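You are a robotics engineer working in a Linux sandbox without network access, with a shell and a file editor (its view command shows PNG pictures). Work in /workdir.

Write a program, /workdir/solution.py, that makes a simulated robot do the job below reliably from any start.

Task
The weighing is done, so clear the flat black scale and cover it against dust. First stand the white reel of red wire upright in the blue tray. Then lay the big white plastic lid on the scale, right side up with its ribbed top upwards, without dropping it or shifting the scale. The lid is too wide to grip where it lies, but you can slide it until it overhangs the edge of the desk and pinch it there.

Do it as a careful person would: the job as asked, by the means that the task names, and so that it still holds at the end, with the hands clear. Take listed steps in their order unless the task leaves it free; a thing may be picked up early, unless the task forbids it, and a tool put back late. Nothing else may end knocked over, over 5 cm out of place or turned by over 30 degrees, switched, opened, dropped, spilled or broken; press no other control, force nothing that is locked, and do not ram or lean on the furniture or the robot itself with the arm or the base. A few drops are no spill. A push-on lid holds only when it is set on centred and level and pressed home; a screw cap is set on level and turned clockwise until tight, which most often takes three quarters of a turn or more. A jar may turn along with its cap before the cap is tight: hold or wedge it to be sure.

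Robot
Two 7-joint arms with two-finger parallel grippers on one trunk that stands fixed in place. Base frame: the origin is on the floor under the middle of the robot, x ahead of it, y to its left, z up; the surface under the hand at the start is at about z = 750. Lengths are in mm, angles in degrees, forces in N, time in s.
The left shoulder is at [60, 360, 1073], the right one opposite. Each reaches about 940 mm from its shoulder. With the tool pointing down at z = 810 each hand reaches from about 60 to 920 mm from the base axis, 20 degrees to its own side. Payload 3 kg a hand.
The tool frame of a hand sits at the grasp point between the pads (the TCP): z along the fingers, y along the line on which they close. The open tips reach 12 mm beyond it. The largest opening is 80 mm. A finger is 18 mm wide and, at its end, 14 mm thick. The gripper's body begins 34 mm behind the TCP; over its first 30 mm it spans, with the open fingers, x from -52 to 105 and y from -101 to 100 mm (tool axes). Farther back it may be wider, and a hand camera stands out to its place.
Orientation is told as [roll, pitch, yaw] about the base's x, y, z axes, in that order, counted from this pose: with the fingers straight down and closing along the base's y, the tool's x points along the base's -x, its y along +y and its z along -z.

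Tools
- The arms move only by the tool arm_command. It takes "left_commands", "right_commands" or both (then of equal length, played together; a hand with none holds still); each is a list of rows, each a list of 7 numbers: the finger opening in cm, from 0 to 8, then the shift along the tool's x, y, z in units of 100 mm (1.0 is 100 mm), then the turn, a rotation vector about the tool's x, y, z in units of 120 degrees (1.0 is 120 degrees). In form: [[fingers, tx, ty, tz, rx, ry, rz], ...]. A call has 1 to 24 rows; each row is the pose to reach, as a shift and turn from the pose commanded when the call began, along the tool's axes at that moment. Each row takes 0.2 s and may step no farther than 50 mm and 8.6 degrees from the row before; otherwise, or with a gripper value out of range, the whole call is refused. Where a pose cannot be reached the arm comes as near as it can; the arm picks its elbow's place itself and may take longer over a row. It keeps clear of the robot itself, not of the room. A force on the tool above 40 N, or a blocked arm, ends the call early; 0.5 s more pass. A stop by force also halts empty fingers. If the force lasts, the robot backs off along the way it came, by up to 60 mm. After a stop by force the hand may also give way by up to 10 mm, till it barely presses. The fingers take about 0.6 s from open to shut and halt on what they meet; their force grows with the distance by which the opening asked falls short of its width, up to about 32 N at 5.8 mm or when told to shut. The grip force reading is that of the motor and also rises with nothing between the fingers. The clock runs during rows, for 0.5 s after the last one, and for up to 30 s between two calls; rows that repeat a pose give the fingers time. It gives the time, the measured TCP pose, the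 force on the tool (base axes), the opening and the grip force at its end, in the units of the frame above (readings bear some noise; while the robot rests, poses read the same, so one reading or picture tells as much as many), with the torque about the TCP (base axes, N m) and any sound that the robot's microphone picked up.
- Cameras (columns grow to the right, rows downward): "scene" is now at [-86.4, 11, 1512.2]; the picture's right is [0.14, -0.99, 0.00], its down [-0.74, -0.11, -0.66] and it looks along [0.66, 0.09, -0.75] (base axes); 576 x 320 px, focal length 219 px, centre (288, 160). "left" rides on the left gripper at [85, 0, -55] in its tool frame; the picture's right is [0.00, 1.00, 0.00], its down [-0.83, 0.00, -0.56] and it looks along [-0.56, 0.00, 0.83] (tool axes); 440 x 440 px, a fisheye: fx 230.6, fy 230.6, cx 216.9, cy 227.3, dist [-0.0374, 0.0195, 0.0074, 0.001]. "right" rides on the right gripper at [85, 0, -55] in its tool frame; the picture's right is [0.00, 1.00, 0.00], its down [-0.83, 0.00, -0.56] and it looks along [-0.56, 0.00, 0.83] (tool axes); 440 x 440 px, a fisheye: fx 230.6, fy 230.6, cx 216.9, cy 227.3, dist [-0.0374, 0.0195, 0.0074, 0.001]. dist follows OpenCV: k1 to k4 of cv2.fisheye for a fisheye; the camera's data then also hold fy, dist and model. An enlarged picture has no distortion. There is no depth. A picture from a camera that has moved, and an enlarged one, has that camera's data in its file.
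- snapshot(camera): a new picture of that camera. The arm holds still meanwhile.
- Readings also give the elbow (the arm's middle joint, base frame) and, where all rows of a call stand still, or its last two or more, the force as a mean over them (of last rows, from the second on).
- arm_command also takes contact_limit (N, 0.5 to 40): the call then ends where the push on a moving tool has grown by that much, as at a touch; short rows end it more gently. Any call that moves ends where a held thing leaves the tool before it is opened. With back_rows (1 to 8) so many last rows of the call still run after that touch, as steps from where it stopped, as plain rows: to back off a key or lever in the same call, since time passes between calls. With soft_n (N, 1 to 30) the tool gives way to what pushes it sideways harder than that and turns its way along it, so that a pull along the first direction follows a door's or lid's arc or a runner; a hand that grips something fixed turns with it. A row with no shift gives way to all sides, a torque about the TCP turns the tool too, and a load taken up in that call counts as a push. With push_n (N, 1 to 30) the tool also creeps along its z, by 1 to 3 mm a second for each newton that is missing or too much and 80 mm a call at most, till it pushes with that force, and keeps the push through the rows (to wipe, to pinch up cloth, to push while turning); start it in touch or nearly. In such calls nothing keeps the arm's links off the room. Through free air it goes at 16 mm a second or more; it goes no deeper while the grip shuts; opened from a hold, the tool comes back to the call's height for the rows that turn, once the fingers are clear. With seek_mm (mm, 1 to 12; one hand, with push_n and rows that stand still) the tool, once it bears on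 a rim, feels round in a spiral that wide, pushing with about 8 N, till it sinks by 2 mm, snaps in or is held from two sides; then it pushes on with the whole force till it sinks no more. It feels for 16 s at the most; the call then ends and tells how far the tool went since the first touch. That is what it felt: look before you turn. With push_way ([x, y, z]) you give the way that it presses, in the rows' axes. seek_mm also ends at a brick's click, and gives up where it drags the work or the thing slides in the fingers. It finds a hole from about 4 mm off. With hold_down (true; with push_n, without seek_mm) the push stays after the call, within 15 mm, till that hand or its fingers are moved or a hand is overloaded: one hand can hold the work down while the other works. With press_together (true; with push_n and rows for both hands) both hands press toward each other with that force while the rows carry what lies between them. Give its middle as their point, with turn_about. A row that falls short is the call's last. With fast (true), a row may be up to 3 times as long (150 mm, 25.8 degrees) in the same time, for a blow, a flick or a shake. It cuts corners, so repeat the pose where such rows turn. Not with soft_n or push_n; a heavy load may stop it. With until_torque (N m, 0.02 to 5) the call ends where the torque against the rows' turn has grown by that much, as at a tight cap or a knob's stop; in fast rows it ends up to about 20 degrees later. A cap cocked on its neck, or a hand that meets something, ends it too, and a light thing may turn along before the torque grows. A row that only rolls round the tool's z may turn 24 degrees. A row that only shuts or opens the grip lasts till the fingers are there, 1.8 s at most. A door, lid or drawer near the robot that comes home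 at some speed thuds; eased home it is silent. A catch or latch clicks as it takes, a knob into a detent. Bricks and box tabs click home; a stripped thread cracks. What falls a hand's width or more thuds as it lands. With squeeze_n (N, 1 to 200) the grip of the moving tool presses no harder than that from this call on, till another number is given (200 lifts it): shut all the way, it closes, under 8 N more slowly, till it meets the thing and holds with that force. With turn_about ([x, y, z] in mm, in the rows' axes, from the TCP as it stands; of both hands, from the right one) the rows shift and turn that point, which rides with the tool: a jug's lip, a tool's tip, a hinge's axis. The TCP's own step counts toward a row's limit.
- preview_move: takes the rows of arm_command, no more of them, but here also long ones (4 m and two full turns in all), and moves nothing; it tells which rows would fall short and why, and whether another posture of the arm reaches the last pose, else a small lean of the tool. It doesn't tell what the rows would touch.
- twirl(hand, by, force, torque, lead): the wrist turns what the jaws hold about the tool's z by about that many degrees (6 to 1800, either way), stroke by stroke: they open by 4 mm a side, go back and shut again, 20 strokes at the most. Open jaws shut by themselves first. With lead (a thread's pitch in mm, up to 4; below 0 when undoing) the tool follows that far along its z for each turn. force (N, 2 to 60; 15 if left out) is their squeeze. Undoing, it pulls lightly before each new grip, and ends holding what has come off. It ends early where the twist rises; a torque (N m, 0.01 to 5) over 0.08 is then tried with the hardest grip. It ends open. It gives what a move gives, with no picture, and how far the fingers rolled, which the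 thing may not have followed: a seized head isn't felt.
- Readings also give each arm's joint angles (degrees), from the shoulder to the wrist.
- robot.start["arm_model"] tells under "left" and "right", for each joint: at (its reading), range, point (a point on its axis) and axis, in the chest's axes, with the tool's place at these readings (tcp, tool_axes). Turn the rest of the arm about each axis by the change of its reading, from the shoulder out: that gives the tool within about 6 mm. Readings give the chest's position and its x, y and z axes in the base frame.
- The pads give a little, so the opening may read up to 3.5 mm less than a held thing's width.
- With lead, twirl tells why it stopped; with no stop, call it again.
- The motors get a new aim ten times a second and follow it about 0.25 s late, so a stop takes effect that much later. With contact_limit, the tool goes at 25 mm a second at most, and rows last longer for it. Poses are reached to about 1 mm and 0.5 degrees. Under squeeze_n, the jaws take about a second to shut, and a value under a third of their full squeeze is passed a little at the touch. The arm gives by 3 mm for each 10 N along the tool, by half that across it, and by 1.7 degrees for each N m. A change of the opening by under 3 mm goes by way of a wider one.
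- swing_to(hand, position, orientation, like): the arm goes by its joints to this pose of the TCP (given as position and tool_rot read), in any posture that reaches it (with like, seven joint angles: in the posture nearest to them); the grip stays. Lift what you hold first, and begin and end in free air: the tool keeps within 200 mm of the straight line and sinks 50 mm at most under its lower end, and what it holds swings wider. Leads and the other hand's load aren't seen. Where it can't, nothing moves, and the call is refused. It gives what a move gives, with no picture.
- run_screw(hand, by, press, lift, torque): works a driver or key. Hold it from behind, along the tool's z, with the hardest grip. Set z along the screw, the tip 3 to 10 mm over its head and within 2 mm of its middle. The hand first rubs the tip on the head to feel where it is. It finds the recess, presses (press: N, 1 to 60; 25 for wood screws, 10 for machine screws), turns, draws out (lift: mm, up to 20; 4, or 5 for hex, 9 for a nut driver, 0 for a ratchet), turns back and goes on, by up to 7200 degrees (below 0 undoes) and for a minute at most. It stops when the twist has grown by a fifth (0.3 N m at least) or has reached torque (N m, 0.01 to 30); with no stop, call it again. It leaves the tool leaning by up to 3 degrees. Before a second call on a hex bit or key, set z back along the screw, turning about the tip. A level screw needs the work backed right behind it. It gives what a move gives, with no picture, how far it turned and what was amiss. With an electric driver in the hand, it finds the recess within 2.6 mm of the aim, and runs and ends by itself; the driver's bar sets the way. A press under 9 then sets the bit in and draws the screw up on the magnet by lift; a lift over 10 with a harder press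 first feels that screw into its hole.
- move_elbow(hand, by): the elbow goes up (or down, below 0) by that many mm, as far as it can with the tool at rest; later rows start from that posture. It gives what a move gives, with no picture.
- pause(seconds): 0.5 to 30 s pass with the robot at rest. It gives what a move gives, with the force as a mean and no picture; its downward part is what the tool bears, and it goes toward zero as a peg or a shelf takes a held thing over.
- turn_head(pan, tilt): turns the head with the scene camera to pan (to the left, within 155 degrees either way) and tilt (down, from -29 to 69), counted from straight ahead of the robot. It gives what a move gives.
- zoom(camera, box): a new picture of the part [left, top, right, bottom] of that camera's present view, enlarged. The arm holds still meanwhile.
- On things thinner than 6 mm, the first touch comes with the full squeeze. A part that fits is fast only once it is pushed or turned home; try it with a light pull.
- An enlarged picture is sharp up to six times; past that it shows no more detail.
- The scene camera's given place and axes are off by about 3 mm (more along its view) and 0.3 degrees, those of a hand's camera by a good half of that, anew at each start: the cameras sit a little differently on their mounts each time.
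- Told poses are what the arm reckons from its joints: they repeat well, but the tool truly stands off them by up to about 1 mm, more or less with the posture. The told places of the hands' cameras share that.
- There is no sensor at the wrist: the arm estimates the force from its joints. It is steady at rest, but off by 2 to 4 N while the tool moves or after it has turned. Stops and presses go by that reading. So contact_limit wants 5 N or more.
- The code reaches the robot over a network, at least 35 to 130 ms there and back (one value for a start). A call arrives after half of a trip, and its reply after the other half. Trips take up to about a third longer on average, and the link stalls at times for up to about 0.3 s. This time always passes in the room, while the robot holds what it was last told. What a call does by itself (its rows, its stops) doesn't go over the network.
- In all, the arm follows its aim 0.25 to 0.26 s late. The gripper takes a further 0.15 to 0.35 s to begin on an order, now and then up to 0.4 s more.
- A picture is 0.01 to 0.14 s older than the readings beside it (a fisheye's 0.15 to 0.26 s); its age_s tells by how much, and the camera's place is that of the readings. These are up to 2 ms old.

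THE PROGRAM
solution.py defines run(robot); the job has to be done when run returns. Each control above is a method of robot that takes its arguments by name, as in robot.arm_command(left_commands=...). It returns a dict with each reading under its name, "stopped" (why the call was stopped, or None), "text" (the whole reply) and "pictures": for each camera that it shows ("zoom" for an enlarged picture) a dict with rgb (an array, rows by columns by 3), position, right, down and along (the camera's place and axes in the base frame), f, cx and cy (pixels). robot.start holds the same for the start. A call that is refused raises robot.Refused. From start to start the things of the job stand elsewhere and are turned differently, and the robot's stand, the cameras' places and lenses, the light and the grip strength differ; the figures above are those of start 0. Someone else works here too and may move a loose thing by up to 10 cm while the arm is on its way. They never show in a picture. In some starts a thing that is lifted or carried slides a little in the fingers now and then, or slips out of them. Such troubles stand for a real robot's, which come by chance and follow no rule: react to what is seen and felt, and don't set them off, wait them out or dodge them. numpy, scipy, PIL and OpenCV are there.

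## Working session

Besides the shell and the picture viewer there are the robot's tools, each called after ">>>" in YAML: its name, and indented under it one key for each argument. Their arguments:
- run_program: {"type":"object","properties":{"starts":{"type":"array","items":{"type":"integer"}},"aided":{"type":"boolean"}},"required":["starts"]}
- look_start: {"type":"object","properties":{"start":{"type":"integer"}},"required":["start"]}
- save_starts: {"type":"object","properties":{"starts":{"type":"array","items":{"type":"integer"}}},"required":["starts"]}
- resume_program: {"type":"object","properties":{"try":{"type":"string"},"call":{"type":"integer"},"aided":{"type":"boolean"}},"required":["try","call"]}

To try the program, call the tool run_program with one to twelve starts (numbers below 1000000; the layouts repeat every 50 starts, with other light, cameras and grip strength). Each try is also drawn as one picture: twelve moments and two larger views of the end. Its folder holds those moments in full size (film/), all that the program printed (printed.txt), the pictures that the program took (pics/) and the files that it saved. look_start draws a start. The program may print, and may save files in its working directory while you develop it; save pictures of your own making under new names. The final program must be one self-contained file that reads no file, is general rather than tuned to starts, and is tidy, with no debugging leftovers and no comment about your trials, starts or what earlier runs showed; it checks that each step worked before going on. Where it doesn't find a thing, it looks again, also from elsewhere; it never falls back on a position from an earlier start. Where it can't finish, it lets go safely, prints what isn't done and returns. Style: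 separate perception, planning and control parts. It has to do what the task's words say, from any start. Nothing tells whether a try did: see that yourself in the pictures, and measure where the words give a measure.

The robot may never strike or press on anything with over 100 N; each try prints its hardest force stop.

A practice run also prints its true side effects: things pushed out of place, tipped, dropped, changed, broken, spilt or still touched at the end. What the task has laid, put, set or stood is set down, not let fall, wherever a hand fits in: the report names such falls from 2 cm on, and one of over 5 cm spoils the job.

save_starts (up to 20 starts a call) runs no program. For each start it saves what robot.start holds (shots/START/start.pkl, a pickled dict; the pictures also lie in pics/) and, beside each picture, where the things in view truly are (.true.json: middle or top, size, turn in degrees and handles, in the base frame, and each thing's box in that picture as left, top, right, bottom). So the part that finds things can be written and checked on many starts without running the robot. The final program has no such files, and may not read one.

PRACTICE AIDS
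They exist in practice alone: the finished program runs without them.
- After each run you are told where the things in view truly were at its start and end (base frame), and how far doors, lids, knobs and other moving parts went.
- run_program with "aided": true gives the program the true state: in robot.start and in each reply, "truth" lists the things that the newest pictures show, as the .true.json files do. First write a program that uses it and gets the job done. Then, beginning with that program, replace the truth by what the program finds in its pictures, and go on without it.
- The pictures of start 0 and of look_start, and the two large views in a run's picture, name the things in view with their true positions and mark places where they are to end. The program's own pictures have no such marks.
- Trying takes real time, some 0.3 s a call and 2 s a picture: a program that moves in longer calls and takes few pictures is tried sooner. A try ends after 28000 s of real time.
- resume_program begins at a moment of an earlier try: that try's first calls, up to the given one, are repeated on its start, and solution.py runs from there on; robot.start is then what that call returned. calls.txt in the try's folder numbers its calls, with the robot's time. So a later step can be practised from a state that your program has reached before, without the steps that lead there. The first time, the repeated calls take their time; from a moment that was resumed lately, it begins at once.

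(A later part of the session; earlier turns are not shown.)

View /workdir/dev/m.png

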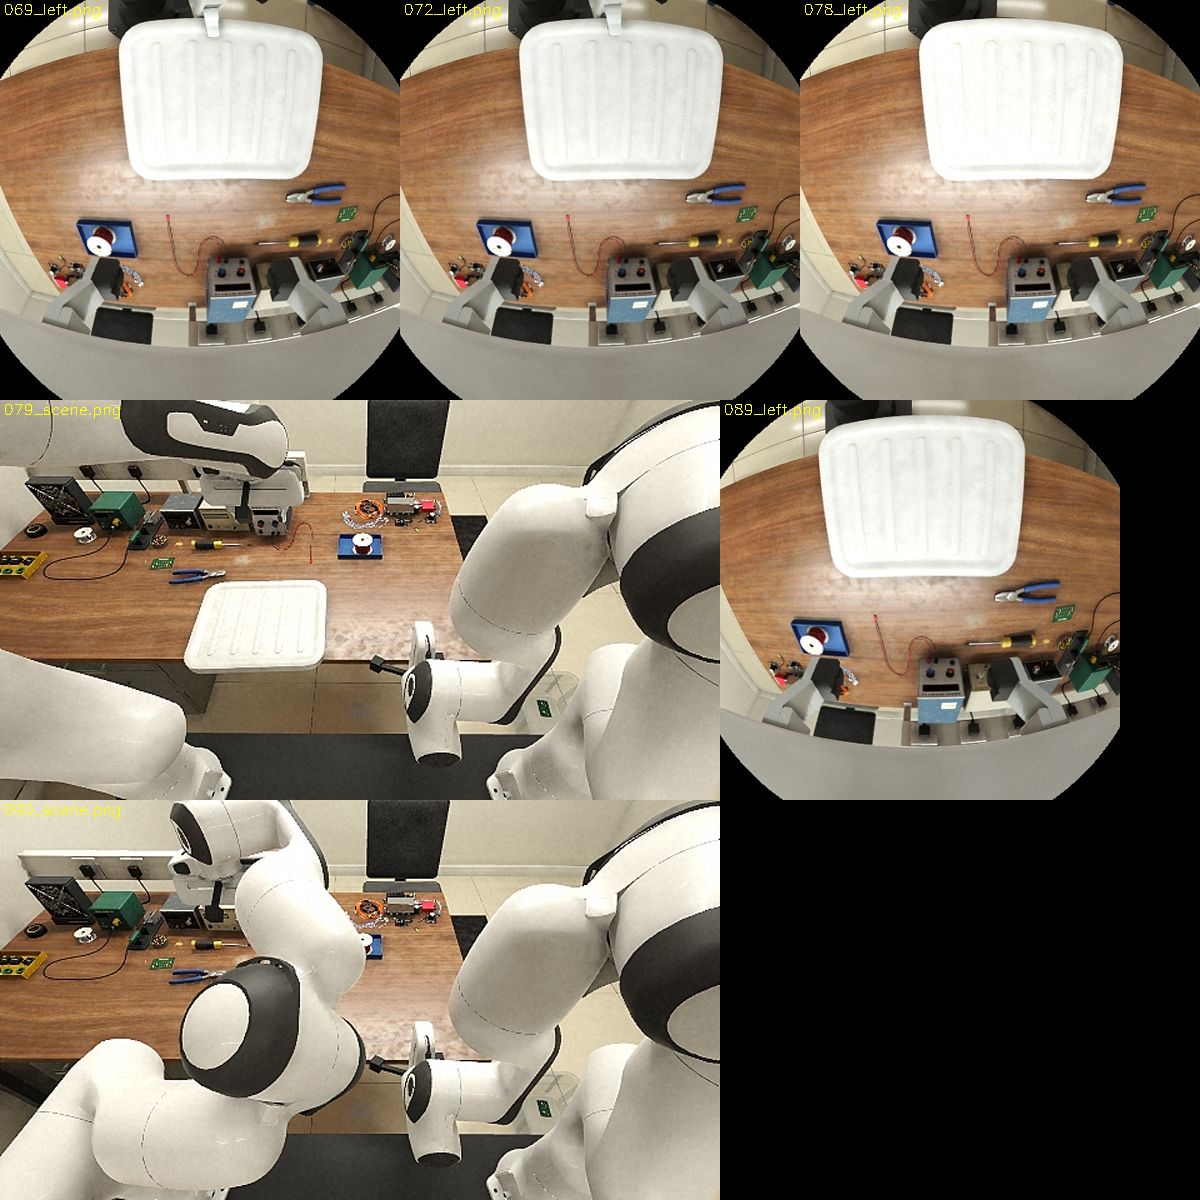

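```bash
cd /workdir; ls; ls dev runs; cat dev/geo.py; cat dev/base3.py; cat solution.py | tail -150
```

```text
dev
pics
runs
shots
solution.py
start0
dev:
base.py
base2.py
base3.py
geo.py
k1.py
k2.py
kin.py
m.png
mont.py
summ.py

runs:
002_start1
004_start0
005_start0
006_start0
007_start0
008_start0
009_start0
010_start0
011_start0
012_start0
013_start19
013_start9
014_start19
015_start19
016_start19
import numpy as np, cv2, json, pickle
def project(pic,P):
    P=np.asarray(P,float); d=P-np.asarray(pic['position'])
    x=d@np.asarray(pic['right']); y=d@np.asarray(pic['down']); z=d@np.asarray(pic['along'])
    if pic.get('model')=='fisheye':
        r=np.hypot(x,y)+1e-9; th=np.arctan2(r,z); k=pic['dist']
        td=th*(1+k[0]*th**2+k[1]*th**4+k[2]*th**6+k[3]*th**8)
        return np.stack([pic['f']*td*x/r+pic['cx'],pic.get('fy',pic['f'])*td*y/r+pic['cy']],-1)
    z=np.maximum(z,1e-3)
    return np.stack([pic['f']*x/z+pic['cx'],pic.get('fy',pic['f'])*y/z+pic['cy']],-1)
def ortho(pic,z,x0,x1,y0,y1,res=1.0):
    xs=np.arange(x1,x0,-res); ys=np.arange(y1,y0,-res)
    X,Y=np.meshgrid(xs,ys,indexing='ij')
    uv=project(pic,np.stack([X,Y,np.full_like(X,z)],-1)).astype(np.float32)
    return cv2.remap(pic['rgb'],uv[...,0]-0.5,uv[...,1]-0.5,cv2.INTER_CUBIC)
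def load(path):
    p=json.load(open(path.replace('.png','.json')))
    p['rgb']=cv2.imread(path)[...,::-1].copy()
    return p
def grid(im,x0,x1,y0,y1,res,step=50):
    im=im.copy()
    for x in range(int(np.ceil(x0/step))*step,int(x1),step):
        r=int((x1-x)/res); cv2.line(im,(0,r),(12,r),(255,255,0),1); cv2.putText(im,str(x),(14,r+4),0,0.35,(255,255,0),1)
    for y in range(int(np.ceil(y0/step))*step,int(y1),step):
        c=int((y1-y)/res); cv2.line(im,(c,0),(c,12),(255,255,0),1); cv2.putText(im,str(y),(c-12,24),0,0.35,(255,255,0),1)
    return im
import numpy as np, cv2, time, pickle, re
from scipy.spatial.transform import Rotation as Rot, Slerp
R0=np.diag([-1.,1,-1])
def rot_of(rpy): return Rot.from_euler('xyz',rpy,degrees=True).as_matrix()@R0
def rpy_of(R): return [float(v) for v in Rot.from_matrix(R@R0).as_euler('xyz',degrees=True)]
def pinchR(yaw,pitch,cam=1):
    z=np.array([np.cos(np.radians(yaw))*np.cos(np.radians(pitch)),np.sin(np.radians(yaw))*np.cos(np.radians(pitch)),-np.sin(np.radians(pitch))])
    x=cam*np.array([-np.sin(np.radians(yaw)),np.cos(np.radians(yaw)),0])
    return np.stack([x,np.cross(z,x),z],1)
def r2(a): a=np.radians(a); return np.array([[np.cos(a),-np.sin(a)],[np.sin(a),np.cos(a)]])
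class Bot:
    def __init__(s,robot):
        s.r=robot; s.last=robot.start; s.grip={h:robot.start[h+'_width'] for h in('left','right')}
        s.truth={}
        s.note(robot.start)
        s.cmd={h:s.pose(h) for h in('left','right')}
    def note(s,rep):
        if 'left_position' in rep: s.last=rep
        tr=rep.get('truth')
        if tr:
            for t in tr:
                if 'centre' in t: s.truth[t['name']]=t
        return rep
    def pose(s,h): return np.array(s.last[h+'_position'],float),rot_of(s.last[h+'_tool_rot'])
    def show(s,h,tag=''):
        L=s.last; print(tag,h,'t',L['time'],L[h+'_position'],L[h+'_tool_rot'],'F',L.get(h+'_mean force',L[h+'_wrist_force']),'T',L[h+'_torque'],'w',L[h+'_width'],L[h+'_gripper_force'],'q',[int(v) for v in L[h+'_joint angles']],'stop',L['stopped'],*[l for l in L['text'].split('\n') if 'reach' in l or 'sound' in l or 'heard' in l])
    def play(s,paths,**kw):
        n=len(next(iter(paths.values())))
        for k in range(0,n,24):
            a={}
            for h,poses in paths.items():
                pb,Rb=s.cmd[h]
                a[h+'_commands']=[[float(v) for v in [s.grip[h]/10,*(Rb.T@(q-pb)/100),*(np.degrees(Rot.from_matrix(Rb.T@Q).as_rotvec())/120)]] for q,Q in poses[k:k+24]]
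            rep=s.note(s.r.arm_command(**a,**kw))
            bad=rep['stopped'] or 'out of reach' in rep['text']
            for h,poses in paths.items(): s.cmd[h]=s.pose(h) if bad else poses[k:k+24][-1]
            if bad: break
        return rep
    def moves(s,goals,step=40,turn=7,hold=0,**kw):
        n=1; seg={}
        for h,(p,R) in goals.items():
            p0,Ra=s.cmd[h]
            p=p0 if p is None else np.array(p,float); R=Ra if R is None else R
            rv=Rot.from_matrix(Ra.T@R).as_rotvec(); seg[h]=(p0,p,Ra,rv)
            n=max(n,int(np.ceil(max(np.linalg.norm(p-p0)/step,np.degrees(np.linalg.norm(rv))/turn))))
        ts=[i/n for i in range(1,n+1)]+[1]*hold
        return s.play({h:[(p0+(p-p0)*t,Ra@Rot.from_rotvec(rv*t).as_matrix()) for t in ts] for h,(p0,p,Ra,rv) in seg.items()},**kw)
    def move(s,h,p=None,R=None,grip=None,**kw):
        if grip is not None: s.grip[h]=grip
        return s.moves({h:(p,R)},**kw)
    def shift(s,h,d,**kw): return s.move(h,s.cmd[h][0]+np.array(d,float),**kw)
    def swing(s,h,p,R,like):
        r=s.note(s.r.swing_to(hand=h,position=[float(v) for v in p],orientation=rpy_of(R),like=like)); s.cmd[h]=s.pose(h); return r
    def lid(s,tag=''):
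        t=s.truth['box lid']; print('   LID',tag,t['centre'],t['yaw'],'tilt',t['tilt'],t['foot_top_z']); return np.array(t['centre']),t['yaw']
def rodr(a,t):
    K=np.array([[0,-a[2],a[1]],[a[2],0,-a[0]],[-a[1],a[0],0]])
    return np.eye(3)+np.sin(t)*K+(1-np.cos(t))*K@K
class Arm:
    def __init__(s,start,h):
        m=start['arm_model'][h]; c=np.array(start['chest position'])
        s.at=np.array(m['at']); s.rng=np.array(m['range']); s.pt=np.array(m['point'])+c
        s.ax=np.array(m['axis']); s.ax/=np.linalg.norm(s.ax,axis=1)[:,None]
        s.tcp=np.array(m['tcp'])+c; s.R=Rot.from_matrix(np.array(m['tool_axes']).T).as_matrix()
    def fk(s,q):
        R=np.eye(3); t=np.zeros(3); P=[];A=[]
        for i in range(7):
            P.append(R@s.pt[i]+t); A.append(R@s.ax[i])
            Q=rodr(s.ax[i],np.radians(q[i]-s.at[i]))
            t=R@(s.pt[i]-Q@s.pt[i])+t; R=R@Q
        return R@s.tcp+t,R@s.R,np.array(P),np.array(A)
    def ik(s,p,R,q,it=100,fix=None):
        q=np.array(q,float)
        for _ in range(it):
            tp,tR,P,A=s.fk(q)
            e=np.r_[(p-tp)/200,Rot.from_matrix(R@tR.T).as_rotvec()]
            if np.abs(e).max()<1e-4: return q
            J=np.vstack([np.cross(A,tp-P).T/200,A.T])
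            if fix is not None: J[:,fix]=0
            dq=np.degrees(J.T@np.linalg.solve(J@J.T+1e-3*np.eye(6),e))
            dq*=min(1,15/np.abs(dq).max())
            q=np.clip(q+dq,s.rng[:,0],s.rng[:,1])
        return None
def leanR(az,al):
    az,al=np.radians([az,al]); z=np.array([np.sin(al)*np.cos(az),np.sin(al)*np.sin(az),-np.cos(al)]); x=np.array([np.cos(al)*np.cos(az),np.cos(al)*np.sin(az),np.sin(al)])
    return np.stack([x,np.cross(z,x),z],1)
def azim(p): return np.degrees(np.arctan2(p[1]+360,p[0]-60))
def thing(b,n):
    t=b.truth[n]; print('   ',n,t['centre'],t['yaw'],'tilt',t['tilt'],t['foot_top_z']); return np.array(t['centre'])
def slide(b,c1,a1,depth=3.2):
    c,yaw=b.lid(); a=(yaw+45)%90-45; c=c[:2]; D=rot_of([0,0,0])
    long_y=abs(((yaw-a)%180)-90)<1
    half=135 if long_y else 112
    offs={'left':np.array([20,half]),'right':np.array([20,-half])}
    b.grip={'left':0,'right':0}
    b.moves({h:([*(c+r2(a)@o),920],D) for h,o in offs.items()}); b.show('left'); b.show('right')
    b.moves({h:([*(c+r2(a)@o),790],D) for h,o in offs.items()}); b.show('left'); b.show('right')
    z={}
    for h in offs:
        b.shift(h,[0,0,-16],step=2,contact_limit=5); b.show(h); z[h]=b.pose(h)[0][2]
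    b.moves({h:([*(c+r2(a)@o),z[h]-depth],D) for h,o in offs.items()},hold=2); b.show('left'); b.show('right')
    n=int(max(np.linalg.norm(c1-c)/7,abs(a1-a)/2,2))
    ts=[i/n for i in range(1,n+1)]+[1,1]
    b.play({h:[(np.r_[c+(c1-c)*t+r2(a+(a1-a)*t)@o,z[h]-depth],rot_of([0,0,(a1-a)*t*0])) for t in ts] for h,o in offs.items()}); b.show('left'); b.show('right')
    b.moves({h:(b.cmd[h][0]+[0,0,150],None) for h in offs}); b.lid()
import numpy as np, cv2, time, pickle, re
from scipy.spatial.transform import Rotation as Rot, Slerp
R0=np.diag([-1.,1,-1])
def rot_of(rpy): return Rot.from_euler('xyz',rpy,degrees=True).as_matrix()@R0
def rpy_of(R): return [float(v) for v in Rot.from_matrix(R@R0).as_euler('xyz',degrees=True)]
def pinchR(yaw,pitch,cam=1):
    z=np.array([np.cos(np.radians(yaw))*np.cos(np.radians(pitch)),np.sin(np.radians(yaw))*np.cos(np.radians(pitch)),-np.sin(np.radians(pitch))])
    x=cam*np.array([-np.sin(np.radians(yaw)),np.cos(np.radians(yaw)),0])
    return np.stack([x,np.cross(z,x),z],1)
def r2(a): a=np.radians(a); return np.array([[np.cos(a),-np.sin(a)],[np.sin(a),np.cos(a)]])
class Bot:
    def __init__(s,robot):
        s.r=robot; s.last=robot.start; s.grip={h:robot.start[h+'_width'] for h in('left','right')}
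        s.truth={}
        s.note(robot.start)
        s.cmd={h:s.pose(h) for h in('left','right')}
    def note(s,rep):
        if 'left_position' in rep: s.last=rep
        tr=rep.get('truth')
        if tr:
            for t in tr:
                if 'centre' in t: s.truth[t['name']]=t
        return rep
    def pose(s,h): return np.array(s.last[h+'_position'],float),rot_of(s.last[h+'_tool_rot'])
    def show(s,h,tag=''):
        L=s.last; print(tag,h,'t',L['time'],L[h+'_position'],L[h+'_tool_rot'],'F',L.get(h+'_mean force',L[h+'_wrist_force']),'T',L[h+'_torque'],'w',L[h+'_width'],L[h+'_gripper_force'],'q',[int(v) for v in L[h+'_joint angles']],'stop',L['stopped'],*[l for l in L['text'].split('\n') if 'reach' in l or 'sound' in l or 'heard' in l])
    def play(s,paths,**kw):
        n=len(next(iter(paths.values())))
        for k in range(0,n,24):
            a={}
            for h,poses in paths.items():
                pb,Rb=s.cmd[h]
                a[h+'_commands']=[[float(v) for v in [s.grip[h]/10,*(Rb.T@(q-pb)/100),*(np.degrees(Rot.from_matrix(Rb.T@Q).as_rotvec())/120)]] for q,Q in poses[k:k+24]]
            rep=s.note(s.r.arm_command(**a,**kw))
            bad=rep['stopped'] or 'out of reach' in rep['text']
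            for h,poses in paths.items(): s.cmd[h]=s.pose(h) if bad else poses[k:k+24][-1]
            if bad: break
        return rep
    def moves(s,goals,step=40,turn=7,hold=0,**kw):
        n=1; seg={}
        for h,(p,R) in goals.items():
            p0,Ra=s.cmd[h]
            p=p0 if p is None else np.array(p,float); R=Ra if R is None else R
            rv=Rot.from_matrix(Ra.T@R).as_rotvec(); seg[h]=(p0,p,Ra,rv)
            n=max(n,int(np.ceil(max(np.linalg.norm(p-p0)/step,np.degrees(np.linalg.norm(rv))/turn))))
        ts=[i/n for i in range(1,n+1)]+[1]*hold
        return s.play({h:[(p0+(p-p0)*t,Ra@Rot.from_rotvec(rv*t).as_matrix()) for t in ts] for h,(p0,p,Ra,rv) in seg.items()},**kw)
    def move(s,h,p=None,R=None,grip=None,**kw):
        if grip is not None: s.grip[h]=grip
        return s.moves({h:(p,R)},**kw)
    def shift(s,h,d,**kw): return s.move(h,s.cmd[h][0]+np.array(d,float),**kw)
    def swing(s,h,p,R,like):
        r=s.note(s.r.swing_to(hand=h,position=[float(v) for v in p],orientation=rpy_of(R),like=like)); s.cmd[h]=s.pose(h); return r
    def lid(s,tag=''):
        t=s.truth['box lid']; print('   LID',tag,t['centre'],t['yaw'],'tilt',t['tilt'],t['foot_top_z']); return np.array(t['centre']),t['yaw']
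def rodr(a,t):
    K=np.array([[0,-a[2],a[1]],[a[2],0,-a[0]],[-a[1],a[0],0]])
    return np.eye(3)+np.sin(t)*K+(1-np.cos(t))*K@K
class Arm:
    def __init__(s,start,h):
        m=start['arm_model'][h]; c=np.array(start['chest position'])
        s.at=np.array(m['at']); s.rng=np.array(m['range']); s.pt=np.array(m['point'])+c
        s.ax=np.array(m['axis']); s.ax/=np.linalg.norm(s.ax,axis=1)[:,None]
        s.tcp=np.array(m['tcp'])+c; s.R=Rot.from_matrix(np.array(m['tool_axes']).T).as_matrix()
    def fk(s,q):
        R=np.eye(3); t=np.zeros(3); P=[];A=[]
        for i in range(7):
            P.append(R@s.pt[i]+t); A.append(R@s.ax[i])
            Q=rodr(s.ax[i],np.radians(q[i]-s.at[i]))
            t=R@(s.pt[i]-Q@s.pt[i])+t; R=R@Q
        return R@s.tcp+t,R@s.R,np.array(P),np.array(A)
    def ik(s,p,R,q,it=100,fix=None):
        q=np.array(q,float)
        for _ in range(it):
            tp,tR,P,A=s.fk(q)
            e=np.r_[(p-tp)/200,Rot.from_matrix(R@tR.T).as_rotvec()]
            if np.abs(e).max()<1e-4: return q
            J=np.vstack([np.cross(A,tp-P).T/200,A.T])
            if fix is not None: J[:,fix]=0
            dq=np.degrees(J.T@np.linalg.solve(J@J.T+1e-3*np.eye(6),e))
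            dq*=min(1,15/np.abs(dq).max())
            q=np.clip(q+dq,s.rng[:,0],s.rng[:,1])
        return None
def leanR(az,al):
    az,al=np.radians([az,al]); z=np.array([np.sin(al)*np.cos(az),np.sin(al)*np.sin(az),-np.cos(al)]); x=np.array([np.cos(al)*np.cos(az),np.cos(al)*np.sin(az),np.sin(al)])
    return np.stack([x,np.cross(z,x),z],1)
def azim(p): return np.degrees(np.arctan2(p[1]+360,p[0]-60))
def thing(b,n):
    t=b.truth[n]; print('   ',n,t['centre'],t['yaw'],'tilt',t['tilt'],t['foot_top_z']); return np.array(t['centre'])
def slide(b,c1,a1,depth=3.2):
    c,yaw=b.lid(); a=(yaw+45)%90-45; c=c[:2]; D=rot_of([0,0,0])
    long_y=abs(((yaw-a)%180)-90)<1
    half=135 if long_y else 112
    offs={'left':np.array([20,half]),'right':np.array([20,-half])}
    b.grip={'left':0,'right':0}
    b.moves({h:([*(c+r2(a)@o),920],D) for h,o in offs.items()}); b.show('left'); b.show('right')
    b.moves({h:([*(c+r2(a)@o),790],D) for h,o in offs.items()}); b.show('left'); b.show('right')
    z={}
    for h in offs:
        b.shift(h,[0,0,-16],step=2,contact_limit=5); b.show(h); z[h]=b.pose(h)[0][2]
    b.moves({h:([*(c+r2(a)@o),z[h]-depth],D) for h,o in offs.items()},hold=2); b.show('left'); b.show('right')
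    n=int(max(np.linalg.norm(c1-c)/7,abs(a1-a)/2,2))
    ts=[i/n for i in range(1,n+1)]+[1,1]
    b.play({h:[(np.r_[c+(c1-c)*t+r2(a+(a1-a)*t)@o,z[h]-depth],rot_of([0,0,(a1-a)*t*0])) for t in ts] for h,o in offs.items()}); b.show('left'); b.show('right')
    b.moves({h:(b.cmd[h][0]+[0,0,150],None) for h in offs}); b.lid()
def run(robot):
    b=Bot(robot); s=np.array([510,270,759.]); xe=350; hx,hy=150,180
    c,yaw=b.lid()
    psi=np.degrees(np.arcsin(max(0,s[1]-205)/350)); off=130*np.tan(np.radians(psi))
    ex=c[0]-hx; xl=max(322,ex-20); P=pinchR(psi,11)
    b.move('right',[xl,c[1]+hy+40,880],P,grip=70); b.show('right')
    b.move('right',[xl,c[1]+hy+40,766],P,step=20); b.show('right')
    b.move('right',[xl,c[1]-off,766],P,step=20); b.show('right'); b.lid()
    b.move('right',[ex+21,c[1]-off,768],P,step=10,hold=1); b.show('right'); b.lid()
    b.move('right',grip=0,hold=3,squeeze_n=7); b.show('right'); b.lid()
    b.move('right',grip=0,hold=3,squeeze_n=200); b.show('right'); b.lid()
    p0=b.cmd['right'][0]
    b.move('right',p0+[0,0,45],pinchR(psi,5),step=8); b.show('right'); b.lid()
    b.move('right',p0+[0,0,62],pinchR(psi,1),step=8,hold=1); b.show('right'); b.lid()
    b.move('left',[s[0]+10,s[1]-50,1080]); b.note(robot.snapshot(camera='left'))
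    ty=s[1]-off
    b.move('right',[xe+5,ty,p0[2]+62],step=20,hold=1); b.show('right'); b.lid(); b.note(robot.snapshot(camera='left'))
    for x,z,pitch in ((5,815,4),(0,800,7),(-8,785,9),(-14,774,11),(-14,770,11)):
        b.move('right',[xe+x,ty,z],pinchR(psi,pitch),step=4,turn=1,hold=1); b.show('right'); b.lid()
    b.note(robot.snapshot(camera='left'))
    b.move('right',grip=70,hold=4); b.show('right'); b.lid(); b.note(robot.snapshot(camera='left'))
    xl=max(322,xe-14-40)
    b.move('right',[xl,ty,766],step=10); b.show('right'); b.lid()
    b.move('right',[xl,s[1]-hy-40,766],step=20); b.show('right'); b.lid()
    b.move('right',[xl,s[1]-hy-60,880],pinchR(0,15),step=30); b.show('right'); c,_=b.lid()
    b.move('right',[330,-130,860],pinchR(0,15),step=30); b.show('right')
    b.note(robot.snapshot(camera='left')); b.note(robot.snapshot(camera='scene'))
    D=rot_of([0,0,0])
    b.move('left',[c[0]-hx-25,c[1],900],D); b.show('left')
    b.move('left',[c[0]-hx-25,c[1],770],D,step=20); b.show('left')
    b.move('left',[s[0]-hx-9,c[1],770],D,step=4,hold=2); b.show('left'); b.lid()
    b.shift('left',[-12,0,0]); b.shift('left',[0,0,100]);  b.lid()
    b.move('left',[s[0]+10,s[1],1080]); b.note(robot.snapshot(camera='left')); b.note(robot.snapshot(camera='scene')); b.lid()
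```

View /workdir/start0/pics/000_scene.png

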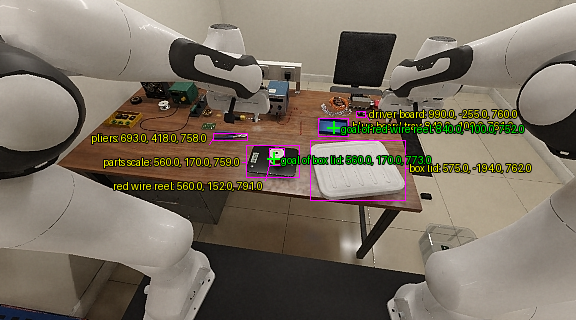

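```bash
cd /workdir; ls runs/016_start19 runs/016_start19/pics runs/016_start19/film; cat runs/016_start19/printed.txt; cat runs/016_start19/calls.txt | cut -c1-200; ls shots/0 shots/0/pics; cat shots/0/pics/000_scene.true.json
```

```text
runs/016_start19:
calls.txt
film
film.png
pics
printed.txt
solution.py

runs/016_start19/film:
00_0s.png
01_15s.png
02_26s.png
03_42s.png
04_53s.png
05_67s.png
06_80s.png
07_91s.png
08_102s.png
09_109s.png
10_126s.png
11_126s.png

runs/016_start19/pics:
059_left.json
059_left.png
062_left.json
062_left.png
069_left.json
069_left.png
072_left.json
072_left.png
078_left.json
078_left.png
079_scene.json
079_scene.png
089_left.json
089_left.png
090_scene.json
090_scene.png
   LID  [466.0, -57.0, 762.0] -90.0 tilt 0 [750.0, 773.0]
 right t 68.1 [321.9, 162.9, 879.8] [79.1, -0.2, -79.8] F [-1.1, 0.6, 2.2] T [-0.14, -0.16, -0.13] w 70.1 0.1 q [76, 28, 3, 126, -105, 72, -115] stop None
 right t 69.9 [321.6, 163.0, 765.9] [79.1, -0.1, -79.6] F [-3.1, -1.4, 2.4] T [-0.27, -0.07, 0.06] w 70.1 0.1 q [77, 46, 2, 117, -107, 75, -106] stop None
 right t 73.0 [320.8, -81.6, 766.6] [79.0, 0.0, -79.4] F [-4.0, 0.5, 0.8] T [-0.34, -0.11, -0.45] w 70.1 0.1 q [75, 35, -1, 154, -117, 82, -81] stop None
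   LID  [466.0, -57.0, 762.0] -90.0 tilt 0 [750.0, 773.0]
 right t 74.2 [336.1, -81.7, 768.1] [79.0, -0.1, -79.5] F [-2.4, -0.7, 0.6] T [-0.22, -0.44, -0.25] w 70.1 0.1 q [74, 35, -3, 153, -120, 81, -81] stop None
   LID  [466.0, -57.0, 762.0] -90.0 tilt 0 [750.0, 773.0]
 right t 79.6 [336.1, -81.7, 767.7] [79.1, -0.1, -79.5] F [-2.27, -0.92, -0.09] T [-0.19, -0.58, -0.23] w 15.6 5.2 q [74, 35, -3, 153, -120, 81, -81] stop None
   LID  [466.0, -57.0, 762.0] -90.0 tilt 0 [750.0, 775.0]
 right t 81.0 [336.4, -81.7, 768.0] [79.5, 0.0, -79.5] F [-2.21, 0.69, 1.04] T [-0.13, -0.72, -0.32] w 15.0 26.0 q [74, 35, -3, 153, -119, 82, -81] stop None
   LID  [467.0, -57.0, 763.0] -90.0 tilt 0 [750.0, 775.0]
 right t 83.3 [336.3, -82.5, 812.8] [84.8, 0.0, -79.3] F [-4.2, 0.4, -0.4] T [-0.25, -0.21, -0.46] w 8.9 26.2 q [76, 29, -3, 157, -117, 86, -83] stop None
   LID  [463.0, -54.0, 785.0] -89.0 tilt 9 [750.0, 820.0]
 right t 84.7 [336.0, -81.6, 829.5] [88.7, -0.1, -79.2] F [-2.6, 0.9, 1.5] T [-0.23, 0.43, -0.39] w 8.7 25.8 q [77, 28, -3, 158, -116, 90, -83] stop None
   LID  [464.0, -52.0, 808.0] -88.0 tilt 6 [779.0, 837.0]
 right t 91.2 [354.3, 245.0, 829.7] [88.7, -0.1, -79.2] F [-3.2, 0.5, -1.2] T [-0.11, 0.17, -0.39] w 8.6 26.4 q [78, 48, 0, 104, -109, 79, -115] stop None
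   LID  [482.0, 275.0, 807.0] -88.0 tilt 6 [779.0, 836.0]
 right t 92.9 [354.2, 245.1, 814.6] [86.1, 0.0, -79.3] F [-3.9, 0.9, -0.6] T [-0.17, 0.44, -0.14] w 8.6 26.3 q [78, 49, 1, 103, -108, 77, -115] stop None
   LID  [481.0, 275.0, 786.0] -88.0 tilt 9 [752.0, 821.0]
 right t 94.5 [349.5, 245.8, 800.5] [84.5, 0.1, -79.6] F [-2.6, 1.1, 3.8] T [-0.17, -0.68, -0.24] w 9.3 25.8 q [77, 51, 1, 102, -107, 76, -115] stop None
   LID  [476.0, 275.0, 778.0] -88.0 tilt 6 [750.0, 807.0]
 right t 96.3 [341.7, 244.9, 785.3] [83.0, 0.0, -79.5] F [-3.3, 1.2, 3.9] T [-0.23, -0.97, -0.1] w 10.5 25.9 q [77, 52, 2, 101, -107, 76, -115] stop None
   LID  [468.0, 275.0, 771.0] -88.0 tilt 3 [750.0, 792.0]
 right t 97.9 [335.4, 245.4, 774.7] [80.6, -0.2, -79.6] F [-3.3, -1.4, 5.7] T [-0.15, -0.58, -0.03] w 11.6 26.2 q [77, 53, 3, 101, -106, 74, -115] stop None
   LID  [461.0, 275.0, 766.0] -88.0 tilt 1 [751.0, 781.0]
 right t 98.9 [335.6, 245.5, 770.9] [80.7, -0.2, -79.6] F [-3.5, -0.1, 7.4] T [-0.06, -0.52, -0.07] w 11.8 26.1 q [77, 53, 3, 101, -106, 74, -115] stop None heard: click
   LID  [461.0, 275.0, 764.0] -88.0 tilt 0 [752.0, 777.0]
 right t 102.4 [335.3, 245.1, 770.7] [81.2, -0.3, -80.0] F [-3.38, -0.22, 2.82] T [-0.24, 0.05, 0.03] w 70.3 0.1 q [77, 53, 2, 100, -105, 75, -115] stop None
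   LID  [461.0, 276.0, 765.0] -87.0 tilt 0 [751.0, 778.0]
 right t 103.5 [321.3, 244.7, 765.6] [79.0, 0.1, -79.5] F [-3.9, 1.1, 0.0] T [-0.02, -0.16, -0.26] w 70.3 0.0 q [77, 53, 3, 101, -105, 74, -115] stop None
   LID  [461.0, 276.0, 765.0] -87.0 tilt 0 [751.0, 778.0]
 right t 106.1 [321.3, 49.8, 766.1] [78.7, 0.2, -79.4] F [-3.6, 1.2, 1.2] T [-0.06, -0.1, -0.43] w 70.3 0.1 q [77, 38, 0, 136, -112, 77, -94] stop None
   LID  [461.0, 276.0, 765.0] -87.0 tilt 0 [751.0, 778.0]
 right t 107.5 [321.4, 29.7, 880.2] [74.8, 0.1, -89.9] F [-3.2, 1.4, 1.5] T [-0.22, -0.08, -0.37] w 70.3 0.0 q [74, 16, 2, 144, -97, 72, -109] stop None
   LID  [461.0, 276.0, 765.0] -87.0 tilt 0 [751.0, 778.0]
 right t 109.3 [329.7, -130.3, 860.4] [74.9, 0.2, -89.9] F [-4.2, 0.7, 0.9] T [-0.24, -0.24, -0.11] w 70.3 0.0 q [68, 8, -1, 167, -111, 72, -94] stop None
 left t 113.1 [298.0, 273.1, 907.8] [0.0, 0.2, 0.2] F [0.5, 1.2, 1.5] T [-0.15, 0.18, -0.06] w 79.6 0.1 q [-37, -98, 80, 173, 81, 99, -30] stop None left hand out of reach, approached as far as the arm can: row 8 (row 8: joint 2, 4 at its end (1 is at the shoulder); short by 15.0 mm and 0.0 degrees)
 left t 113.9 [299.3, 272.9, 898.6] [-0.1, 0.3, 0.2] F [-0.8, 0.5, 1.3] T [-0.22, -0.13, 0.12] w 79.6 0.0 q [-36, -98, 83, 173, 84, 99, -30] stop None left hand out of reach, approached as far as the arm can: row 1 (row 1: joint 2, 4 at its end (1 is at the shoulder); short by 11.0 mm and 0.0 degrees)
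 left t 122.1 [347.1, 276.2, 784.2] [-1.8, 0.7, -0.8] F [0.5, 0.4, 5.2] T [-0.3, 0.31, 0.08] w 79.6 0.5 q [-55, -78, 106, 163, 103, 76, -40] stop stopped in row 11 (left hand): the force on the tool passed its limit at 40 N (the readings are from after the stop); the commanded pose is now the measured one
   LID  [464.0, 277.0, 764.0] -87.0 tilt 1 [749.0, 780.0]
   LID  [455.0, 274.0, 765.0] -89.0 tilt 1 [751.0, 778.0]
   LID  [455.0, 274.0, 765.0] -89.0 tilt 1 [751.0, 778.0]
1 1.2 s turn_head
2 4.3 s arm_command
3 4.4 s snapshot
4 9.8 s swing_to
5 9.9 s snapshot
6 10.9 s arm_command
7 11.0 s snapshot
8 13.0 s arm_command
9 13.1 s snapshot
10 14.9 s arm_command
11 16.5 s arm_command
12 16.6 s snapshot
13 20.6 s arm_command
14 20.6 s snapshot
15 22.2 s arm_command
16 24.5 s arm_command
17 26.3 s arm_command
18 28.1 s arm_command
19 28.2 s snapshot
20 30.2 s arm_command
21 35.2 s swing_to
22 40.0 s arm_command
23 42.1 s arm_command
24 44.0 s arm_command
25 46.0 s arm_command
26 47.2 s arm_command
27 52.6 s arm_command
28 53.6 s arm_command
29 55.7 s arm_command
30 57.3 s arm_command
31 57.4 s snapshot
32 60.0 s arm_command
33 60.1 s snapshot
34 63.9 s swing_to
35 66.7 s arm_command
36 68.1 s arm_command
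37 69.9 s arm_command
38 73.0 s arm_command
39 74.2 s arm_command
40 79.6 s arm_command
41 81.0 s arm_command
42 83.3 s arm_command
43 84.7 s arm_command
44 86.9 s arm_command
45 87.0 s snapshot
46 91.2 s arm_command
47 91.3 s snapshot
48 92.9 s arm_command
49 94.5 s arm_command
50 96.3 s arm_command
51 97.9 s arm_command
52 98.9 s arm_command
53 99.0 s snapshot
54 102.4 s arm_command
55 102.5 s snapshot
56 103.5 s arm_command
57 106.1 s arm_command
58 107.5 s arm_command
59 109.3 s arm_command
60 109.4 s snapshot
61 109.5 s snapshot
62 113.1 s arm_command
63 113.9 s arm_command
64 119.3 s arm_command
65 122.1 s arm_command
66 122.9 s arm_command
67 124.1 s arm_command
68 126.0 s arm_command
69 126.2 s snapshot
70 126.2 s snapshot
shots/0:
pics
start.pkl

shots/0/pics:
000_left.json
000_left.png
000_left.true.json
000_right.json
000_right.png
000_right.true.json
000_scene.json
000_scene.png
000_scene.true.json
{"time_s": 0.0, "things": [{"name": "red wire reel", "centre": [560.0, 152.0, 791.0], "size": [66.0, 66.0, 46.0], "yaw": -90.0, "tilt": 0, "foot_top_z": [768.0, 814.0], "box": [269, 148, 284, 165]}, {"name": "blue board tray", "top": [840.0, -100.0, 752.0], "size": [140.0, 100.0], "yaw": -90.0}, {"name": "box lid", "centre": [575.0, -194.0, 762.0], "size": [360.0, 300.0, 24.0], "yaw": 105.0, "tilt": 0, "foot_top_z": [750.0, 773.0], "box": [310, 140, 405, 200]}, {"name": "parts scale", "centre": [560.0, 170.0, 759.0], "size": [170.0, 220.0, 18.0], "yaw": 180.0, "tilt": 0, "foot_top_z": [750.0, 768.0], "box": [246, 145, 299, 177]}, {"name": "parts scale tare button", "centre": [505.0, 256.0, 769.0], "handles": [[505.0, 256.0, 771.0]], "moves": "slides", "axis": [0.0, 0.0, -1.0], "now": -0.0, "shut_open": [0.0, 2.0]}, {"name": "pliers", "centre": [693.0, 418.0, 758.0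], "size": [173.0, 40.0, 16.0], "yaw": -84.0, "tilt": 1, "foot_top_z": [748.0, 767.0], "handles": [[696.0, 459.0, 757.0]], "box": [213, 133, 247, 140]}, {"name": "blue board tray", "centre": [840.0, -100.0, 761.0], "size": [150.0, 110.0, 22.0], "yaw": -90.0, "tilt": 0, "foot_top_z": [750.0, 772.0], "box": [318, 118, 348, 136]}, {"name": "driver board", "centre": [990.0, -255.0, 760.0], "size": [49.0, 48.0, 21.0], "yaw": 91.0, "tilt": 0, "foot_top_z": [750.0, 771.0], "box": [356, 111, 365, 117]}]}
```

View /workdir/runs/016_start19/film.png

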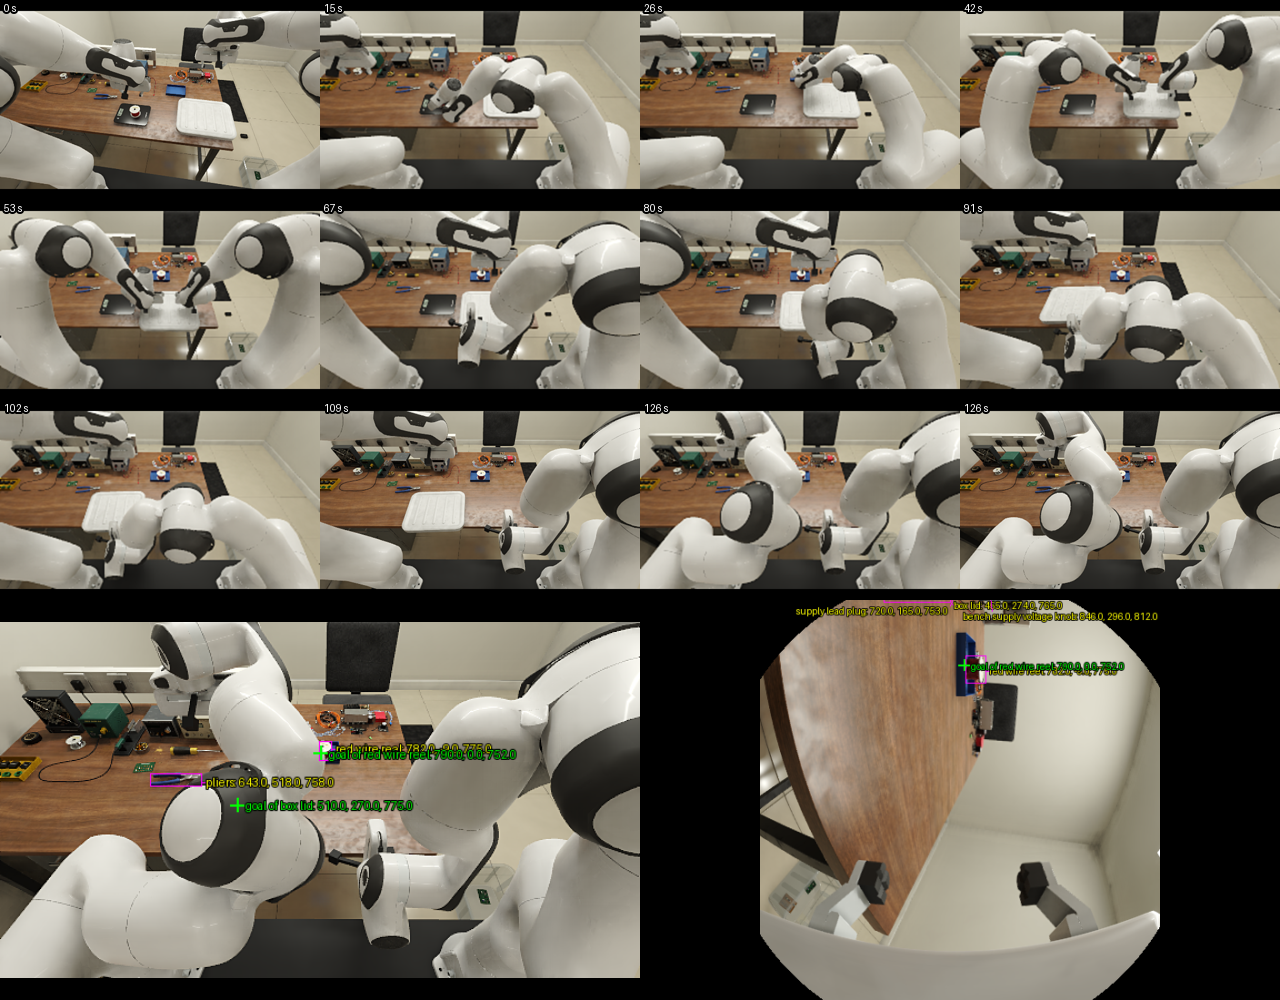

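```bash
cd /workdir; cat dev/mont.py; python dev/mont.py runs/016_start19/pics/059_left.png runs/016_start19/pics/062_left.png runs/016_start19/pics/069_left.png runs/016_start19/pics/072_left.png runs/016_start19/pics/078_left.png runs/016_start19/pics/089_left.png; cat runs/014_start19/solution.py | sed -n '/^def run/,$p'
```

```text
import sys,cv2,numpy as np,glob
fs=sys.argv[1:]; H=400
ims=[cv2.imread(f) for f in fs]
ims=[cv2.resize(i,(int(i.shape[1]*H/i.shape[0]),H),interpolation=cv2.INTER_CUBIC) for i in ims]
for i,f in zip(ims,fs): cv2.putText(i,f.split('/')[-1],(3,14),0,0.5,(0,255,255),1)
rows=[[]]
for i in ims:
    if sum(x.shape[1] for x in rows[-1])+i.shape[1]>1750: rows.append([])
    rows[-1].append(i)
rows=[np.hstack(r) for r in rows]; W=max(r.shape[1] for r in rows)
cv2.imwrite('/workdir/dev/m.png',np.vstack([np.pad(r,((0,0),(0,W-r.shape[1]),(0,0))) for r in rows]))
def run(robot):
    b=Bot(robot); A=Arm(robot.start,'right')
    b.note(robot.turn_head(pan=0,tilt=50))
    b.move('left',[420,540,1100]); b.note(robot.snapshot(camera='scene'))
    r=thing(b,'red wire reel'); s=thing(b,'parts scale'); t=s+[280,-270,0]
    R=leanR(azim(r),35); p=r+[0,0,15]-R[:,2]*130
    q=A.ik(p,R,[azim(r),30,0,110,0,70,-180],fix=2)
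    b.swing('right',p,R,[float(v) for v in q])
    b.note(robot.snapshot(camera='right'))
    for k in range(3):
        r=thing(b,'red wire reel'); R=leanR(azim(r),35)
        b.move('right',r+[0,0,15]-R[:,2]*60,R); b.note(robot.snapshot(camera='right'))
        if np.linalg.norm(thing(b,'red wire reel')-r)<3: break
    b.move('right',r+[0,0,13],R,step=12,hold=1); b.show('right'); b.note(robot.snapshot(camera='right'))
    b.move('right',grip=0,hold=3); b.show('right'); thing(b,'red wire reel')
    b.shift('right',[0,0,26],step=10,hold=2); b.show('right'); thing(b,'red wire reel')
    b.note(robot.snapshot(camera='right'))
    g=np.r_[t[:2]+[-8,-10],b.cmd['right'][0][2]]
    b.move('right',g,leanR(azim(g),35),step=25,hold=1); b.show('right'); thing(b,'red wire reel')
    b.note(robot.snapshot(camera='right'))
    b.move('right',[*g[:2],798],step=10,hold=1); b.show('right'); thing(b,'red wire reel')
    b.move('right',[*g[:2],780],step=2,contact_limit=5); b.show('right'); thing(b,'red wire reel')
    b.move('right',grip=80,hold=3); b.show('right'); thing(b,'red wire reel')
    b.move('right',b.cmd['right'][0]-b.cmd['right'][1][:,2]*110,step=20); thing(b,'red wire reel')
    b.note(robot.snapshot(camera='right'))
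    b.shift('right',[-80,-40,80])
    c,yaw=b.lid()
    p=np.array([c[0],c[1]-140,950]); D=rot_of([0,0,0])
    q=A.ik(p,D,[5,10,0,120,0,50,5],fix=2); b.swing('right',p,D,[float(v) for v in q])
    a=(yaw+45)%90-45; long_y=abs(((yaw-a)%180)-90)<1; hx,hy=(150,180) if long_y else (180,150)
    xe=s[0]-160
    sh=b.show; b.show=lambda *a:None
    slide(b,np.array([xe-36+hx,s[1]-110-hy-35]),0)
    b.show=sh
    c,yaw=b.lid()
    b.move('left',[c[0]+10,c[1],1060],grip=80); b.note(robot.snapshot(camera='left'))
    b.move('left',[s[0]+10,s[1]+100,1060]); b.note(robot.snapshot(camera='left'))
    b.swing('right',[340,40,900],pinchR(0,15),[76,15,0,143,-100,70,-112]); b.show('right')
    b.move('left',[c[0]+10,c[1],1060]); b.show('left')
    ex=c[0]-hx; xl=max(322,ex-20); P=pinchR(0,11)
    b.move('right',[xl,c[1]+hy+40,880],P,grip=70); b.show('right')
    b.move('right',[xl,c[1]+hy+40,766],P,step=20); b.show('right')
    b.move('right',[xl,c[1],766],P,step=20); b.show('right'); b.lid()
    b.note(robot.snapshot(camera='left'))
    b.move('right',[ex+21,c[1],768],P,step=10,hold=1); b.show('right'); b.lid()
    b.move('right',grip=30,hold=2)
    b.move('right',grip=0,hold=5,squeeze_n=200); b.show('right'); b.lid()
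    p0=b.cmd['right'][0]
    b.move('right',p0+[0,0,50],pinchR(0,4),step=8); b.show('right'); b.lid()
    b.move('right',p0+[0,0,70],pinchR(0,0),step=8,hold=1); b.show('right'); b.lid()
    b.move('left',[s[0]+10,s[1]-50,1080]); b.note(robot.snapshot(camera='left'))
    ty=min(s[1],240)
    b.move('right',[xe+5,ty,p0[2]+70],step=20,hold=1); b.show('right'); b.lid(); b.note(robot.snapshot(camera='left'))
    for x,z,pitch in ((5,818,4),(0,800,7),(-8,785,9),(-14,774,11),(-14,769,11)):
        b.move('right',[xe+x,ty,z],pinchR(0,pitch),step=4,turn=1,hold=1); b.show('right'); b.lid(); thing(b,'parts scale')
    b.move('right',grip=70,hold=4); b.show('right'); b.lid(); b.note(robot.snapshot(camera='left'))
    xl=max(322,xe-14-40)
    b.move('right',[xl,ty,766],step=10); b.show('right'); b.lid()
    b.move('right',[xl,ty-hy-40,766],step=20); b.show('right'); b.lid()
    b.move('right',[340,40,900],pinchR(0,15),step=30); b.show('right'); b.lid()
    b.note(robot.snapshot(camera='left')); b.note(robot.snapshot(camera='scene'))
```

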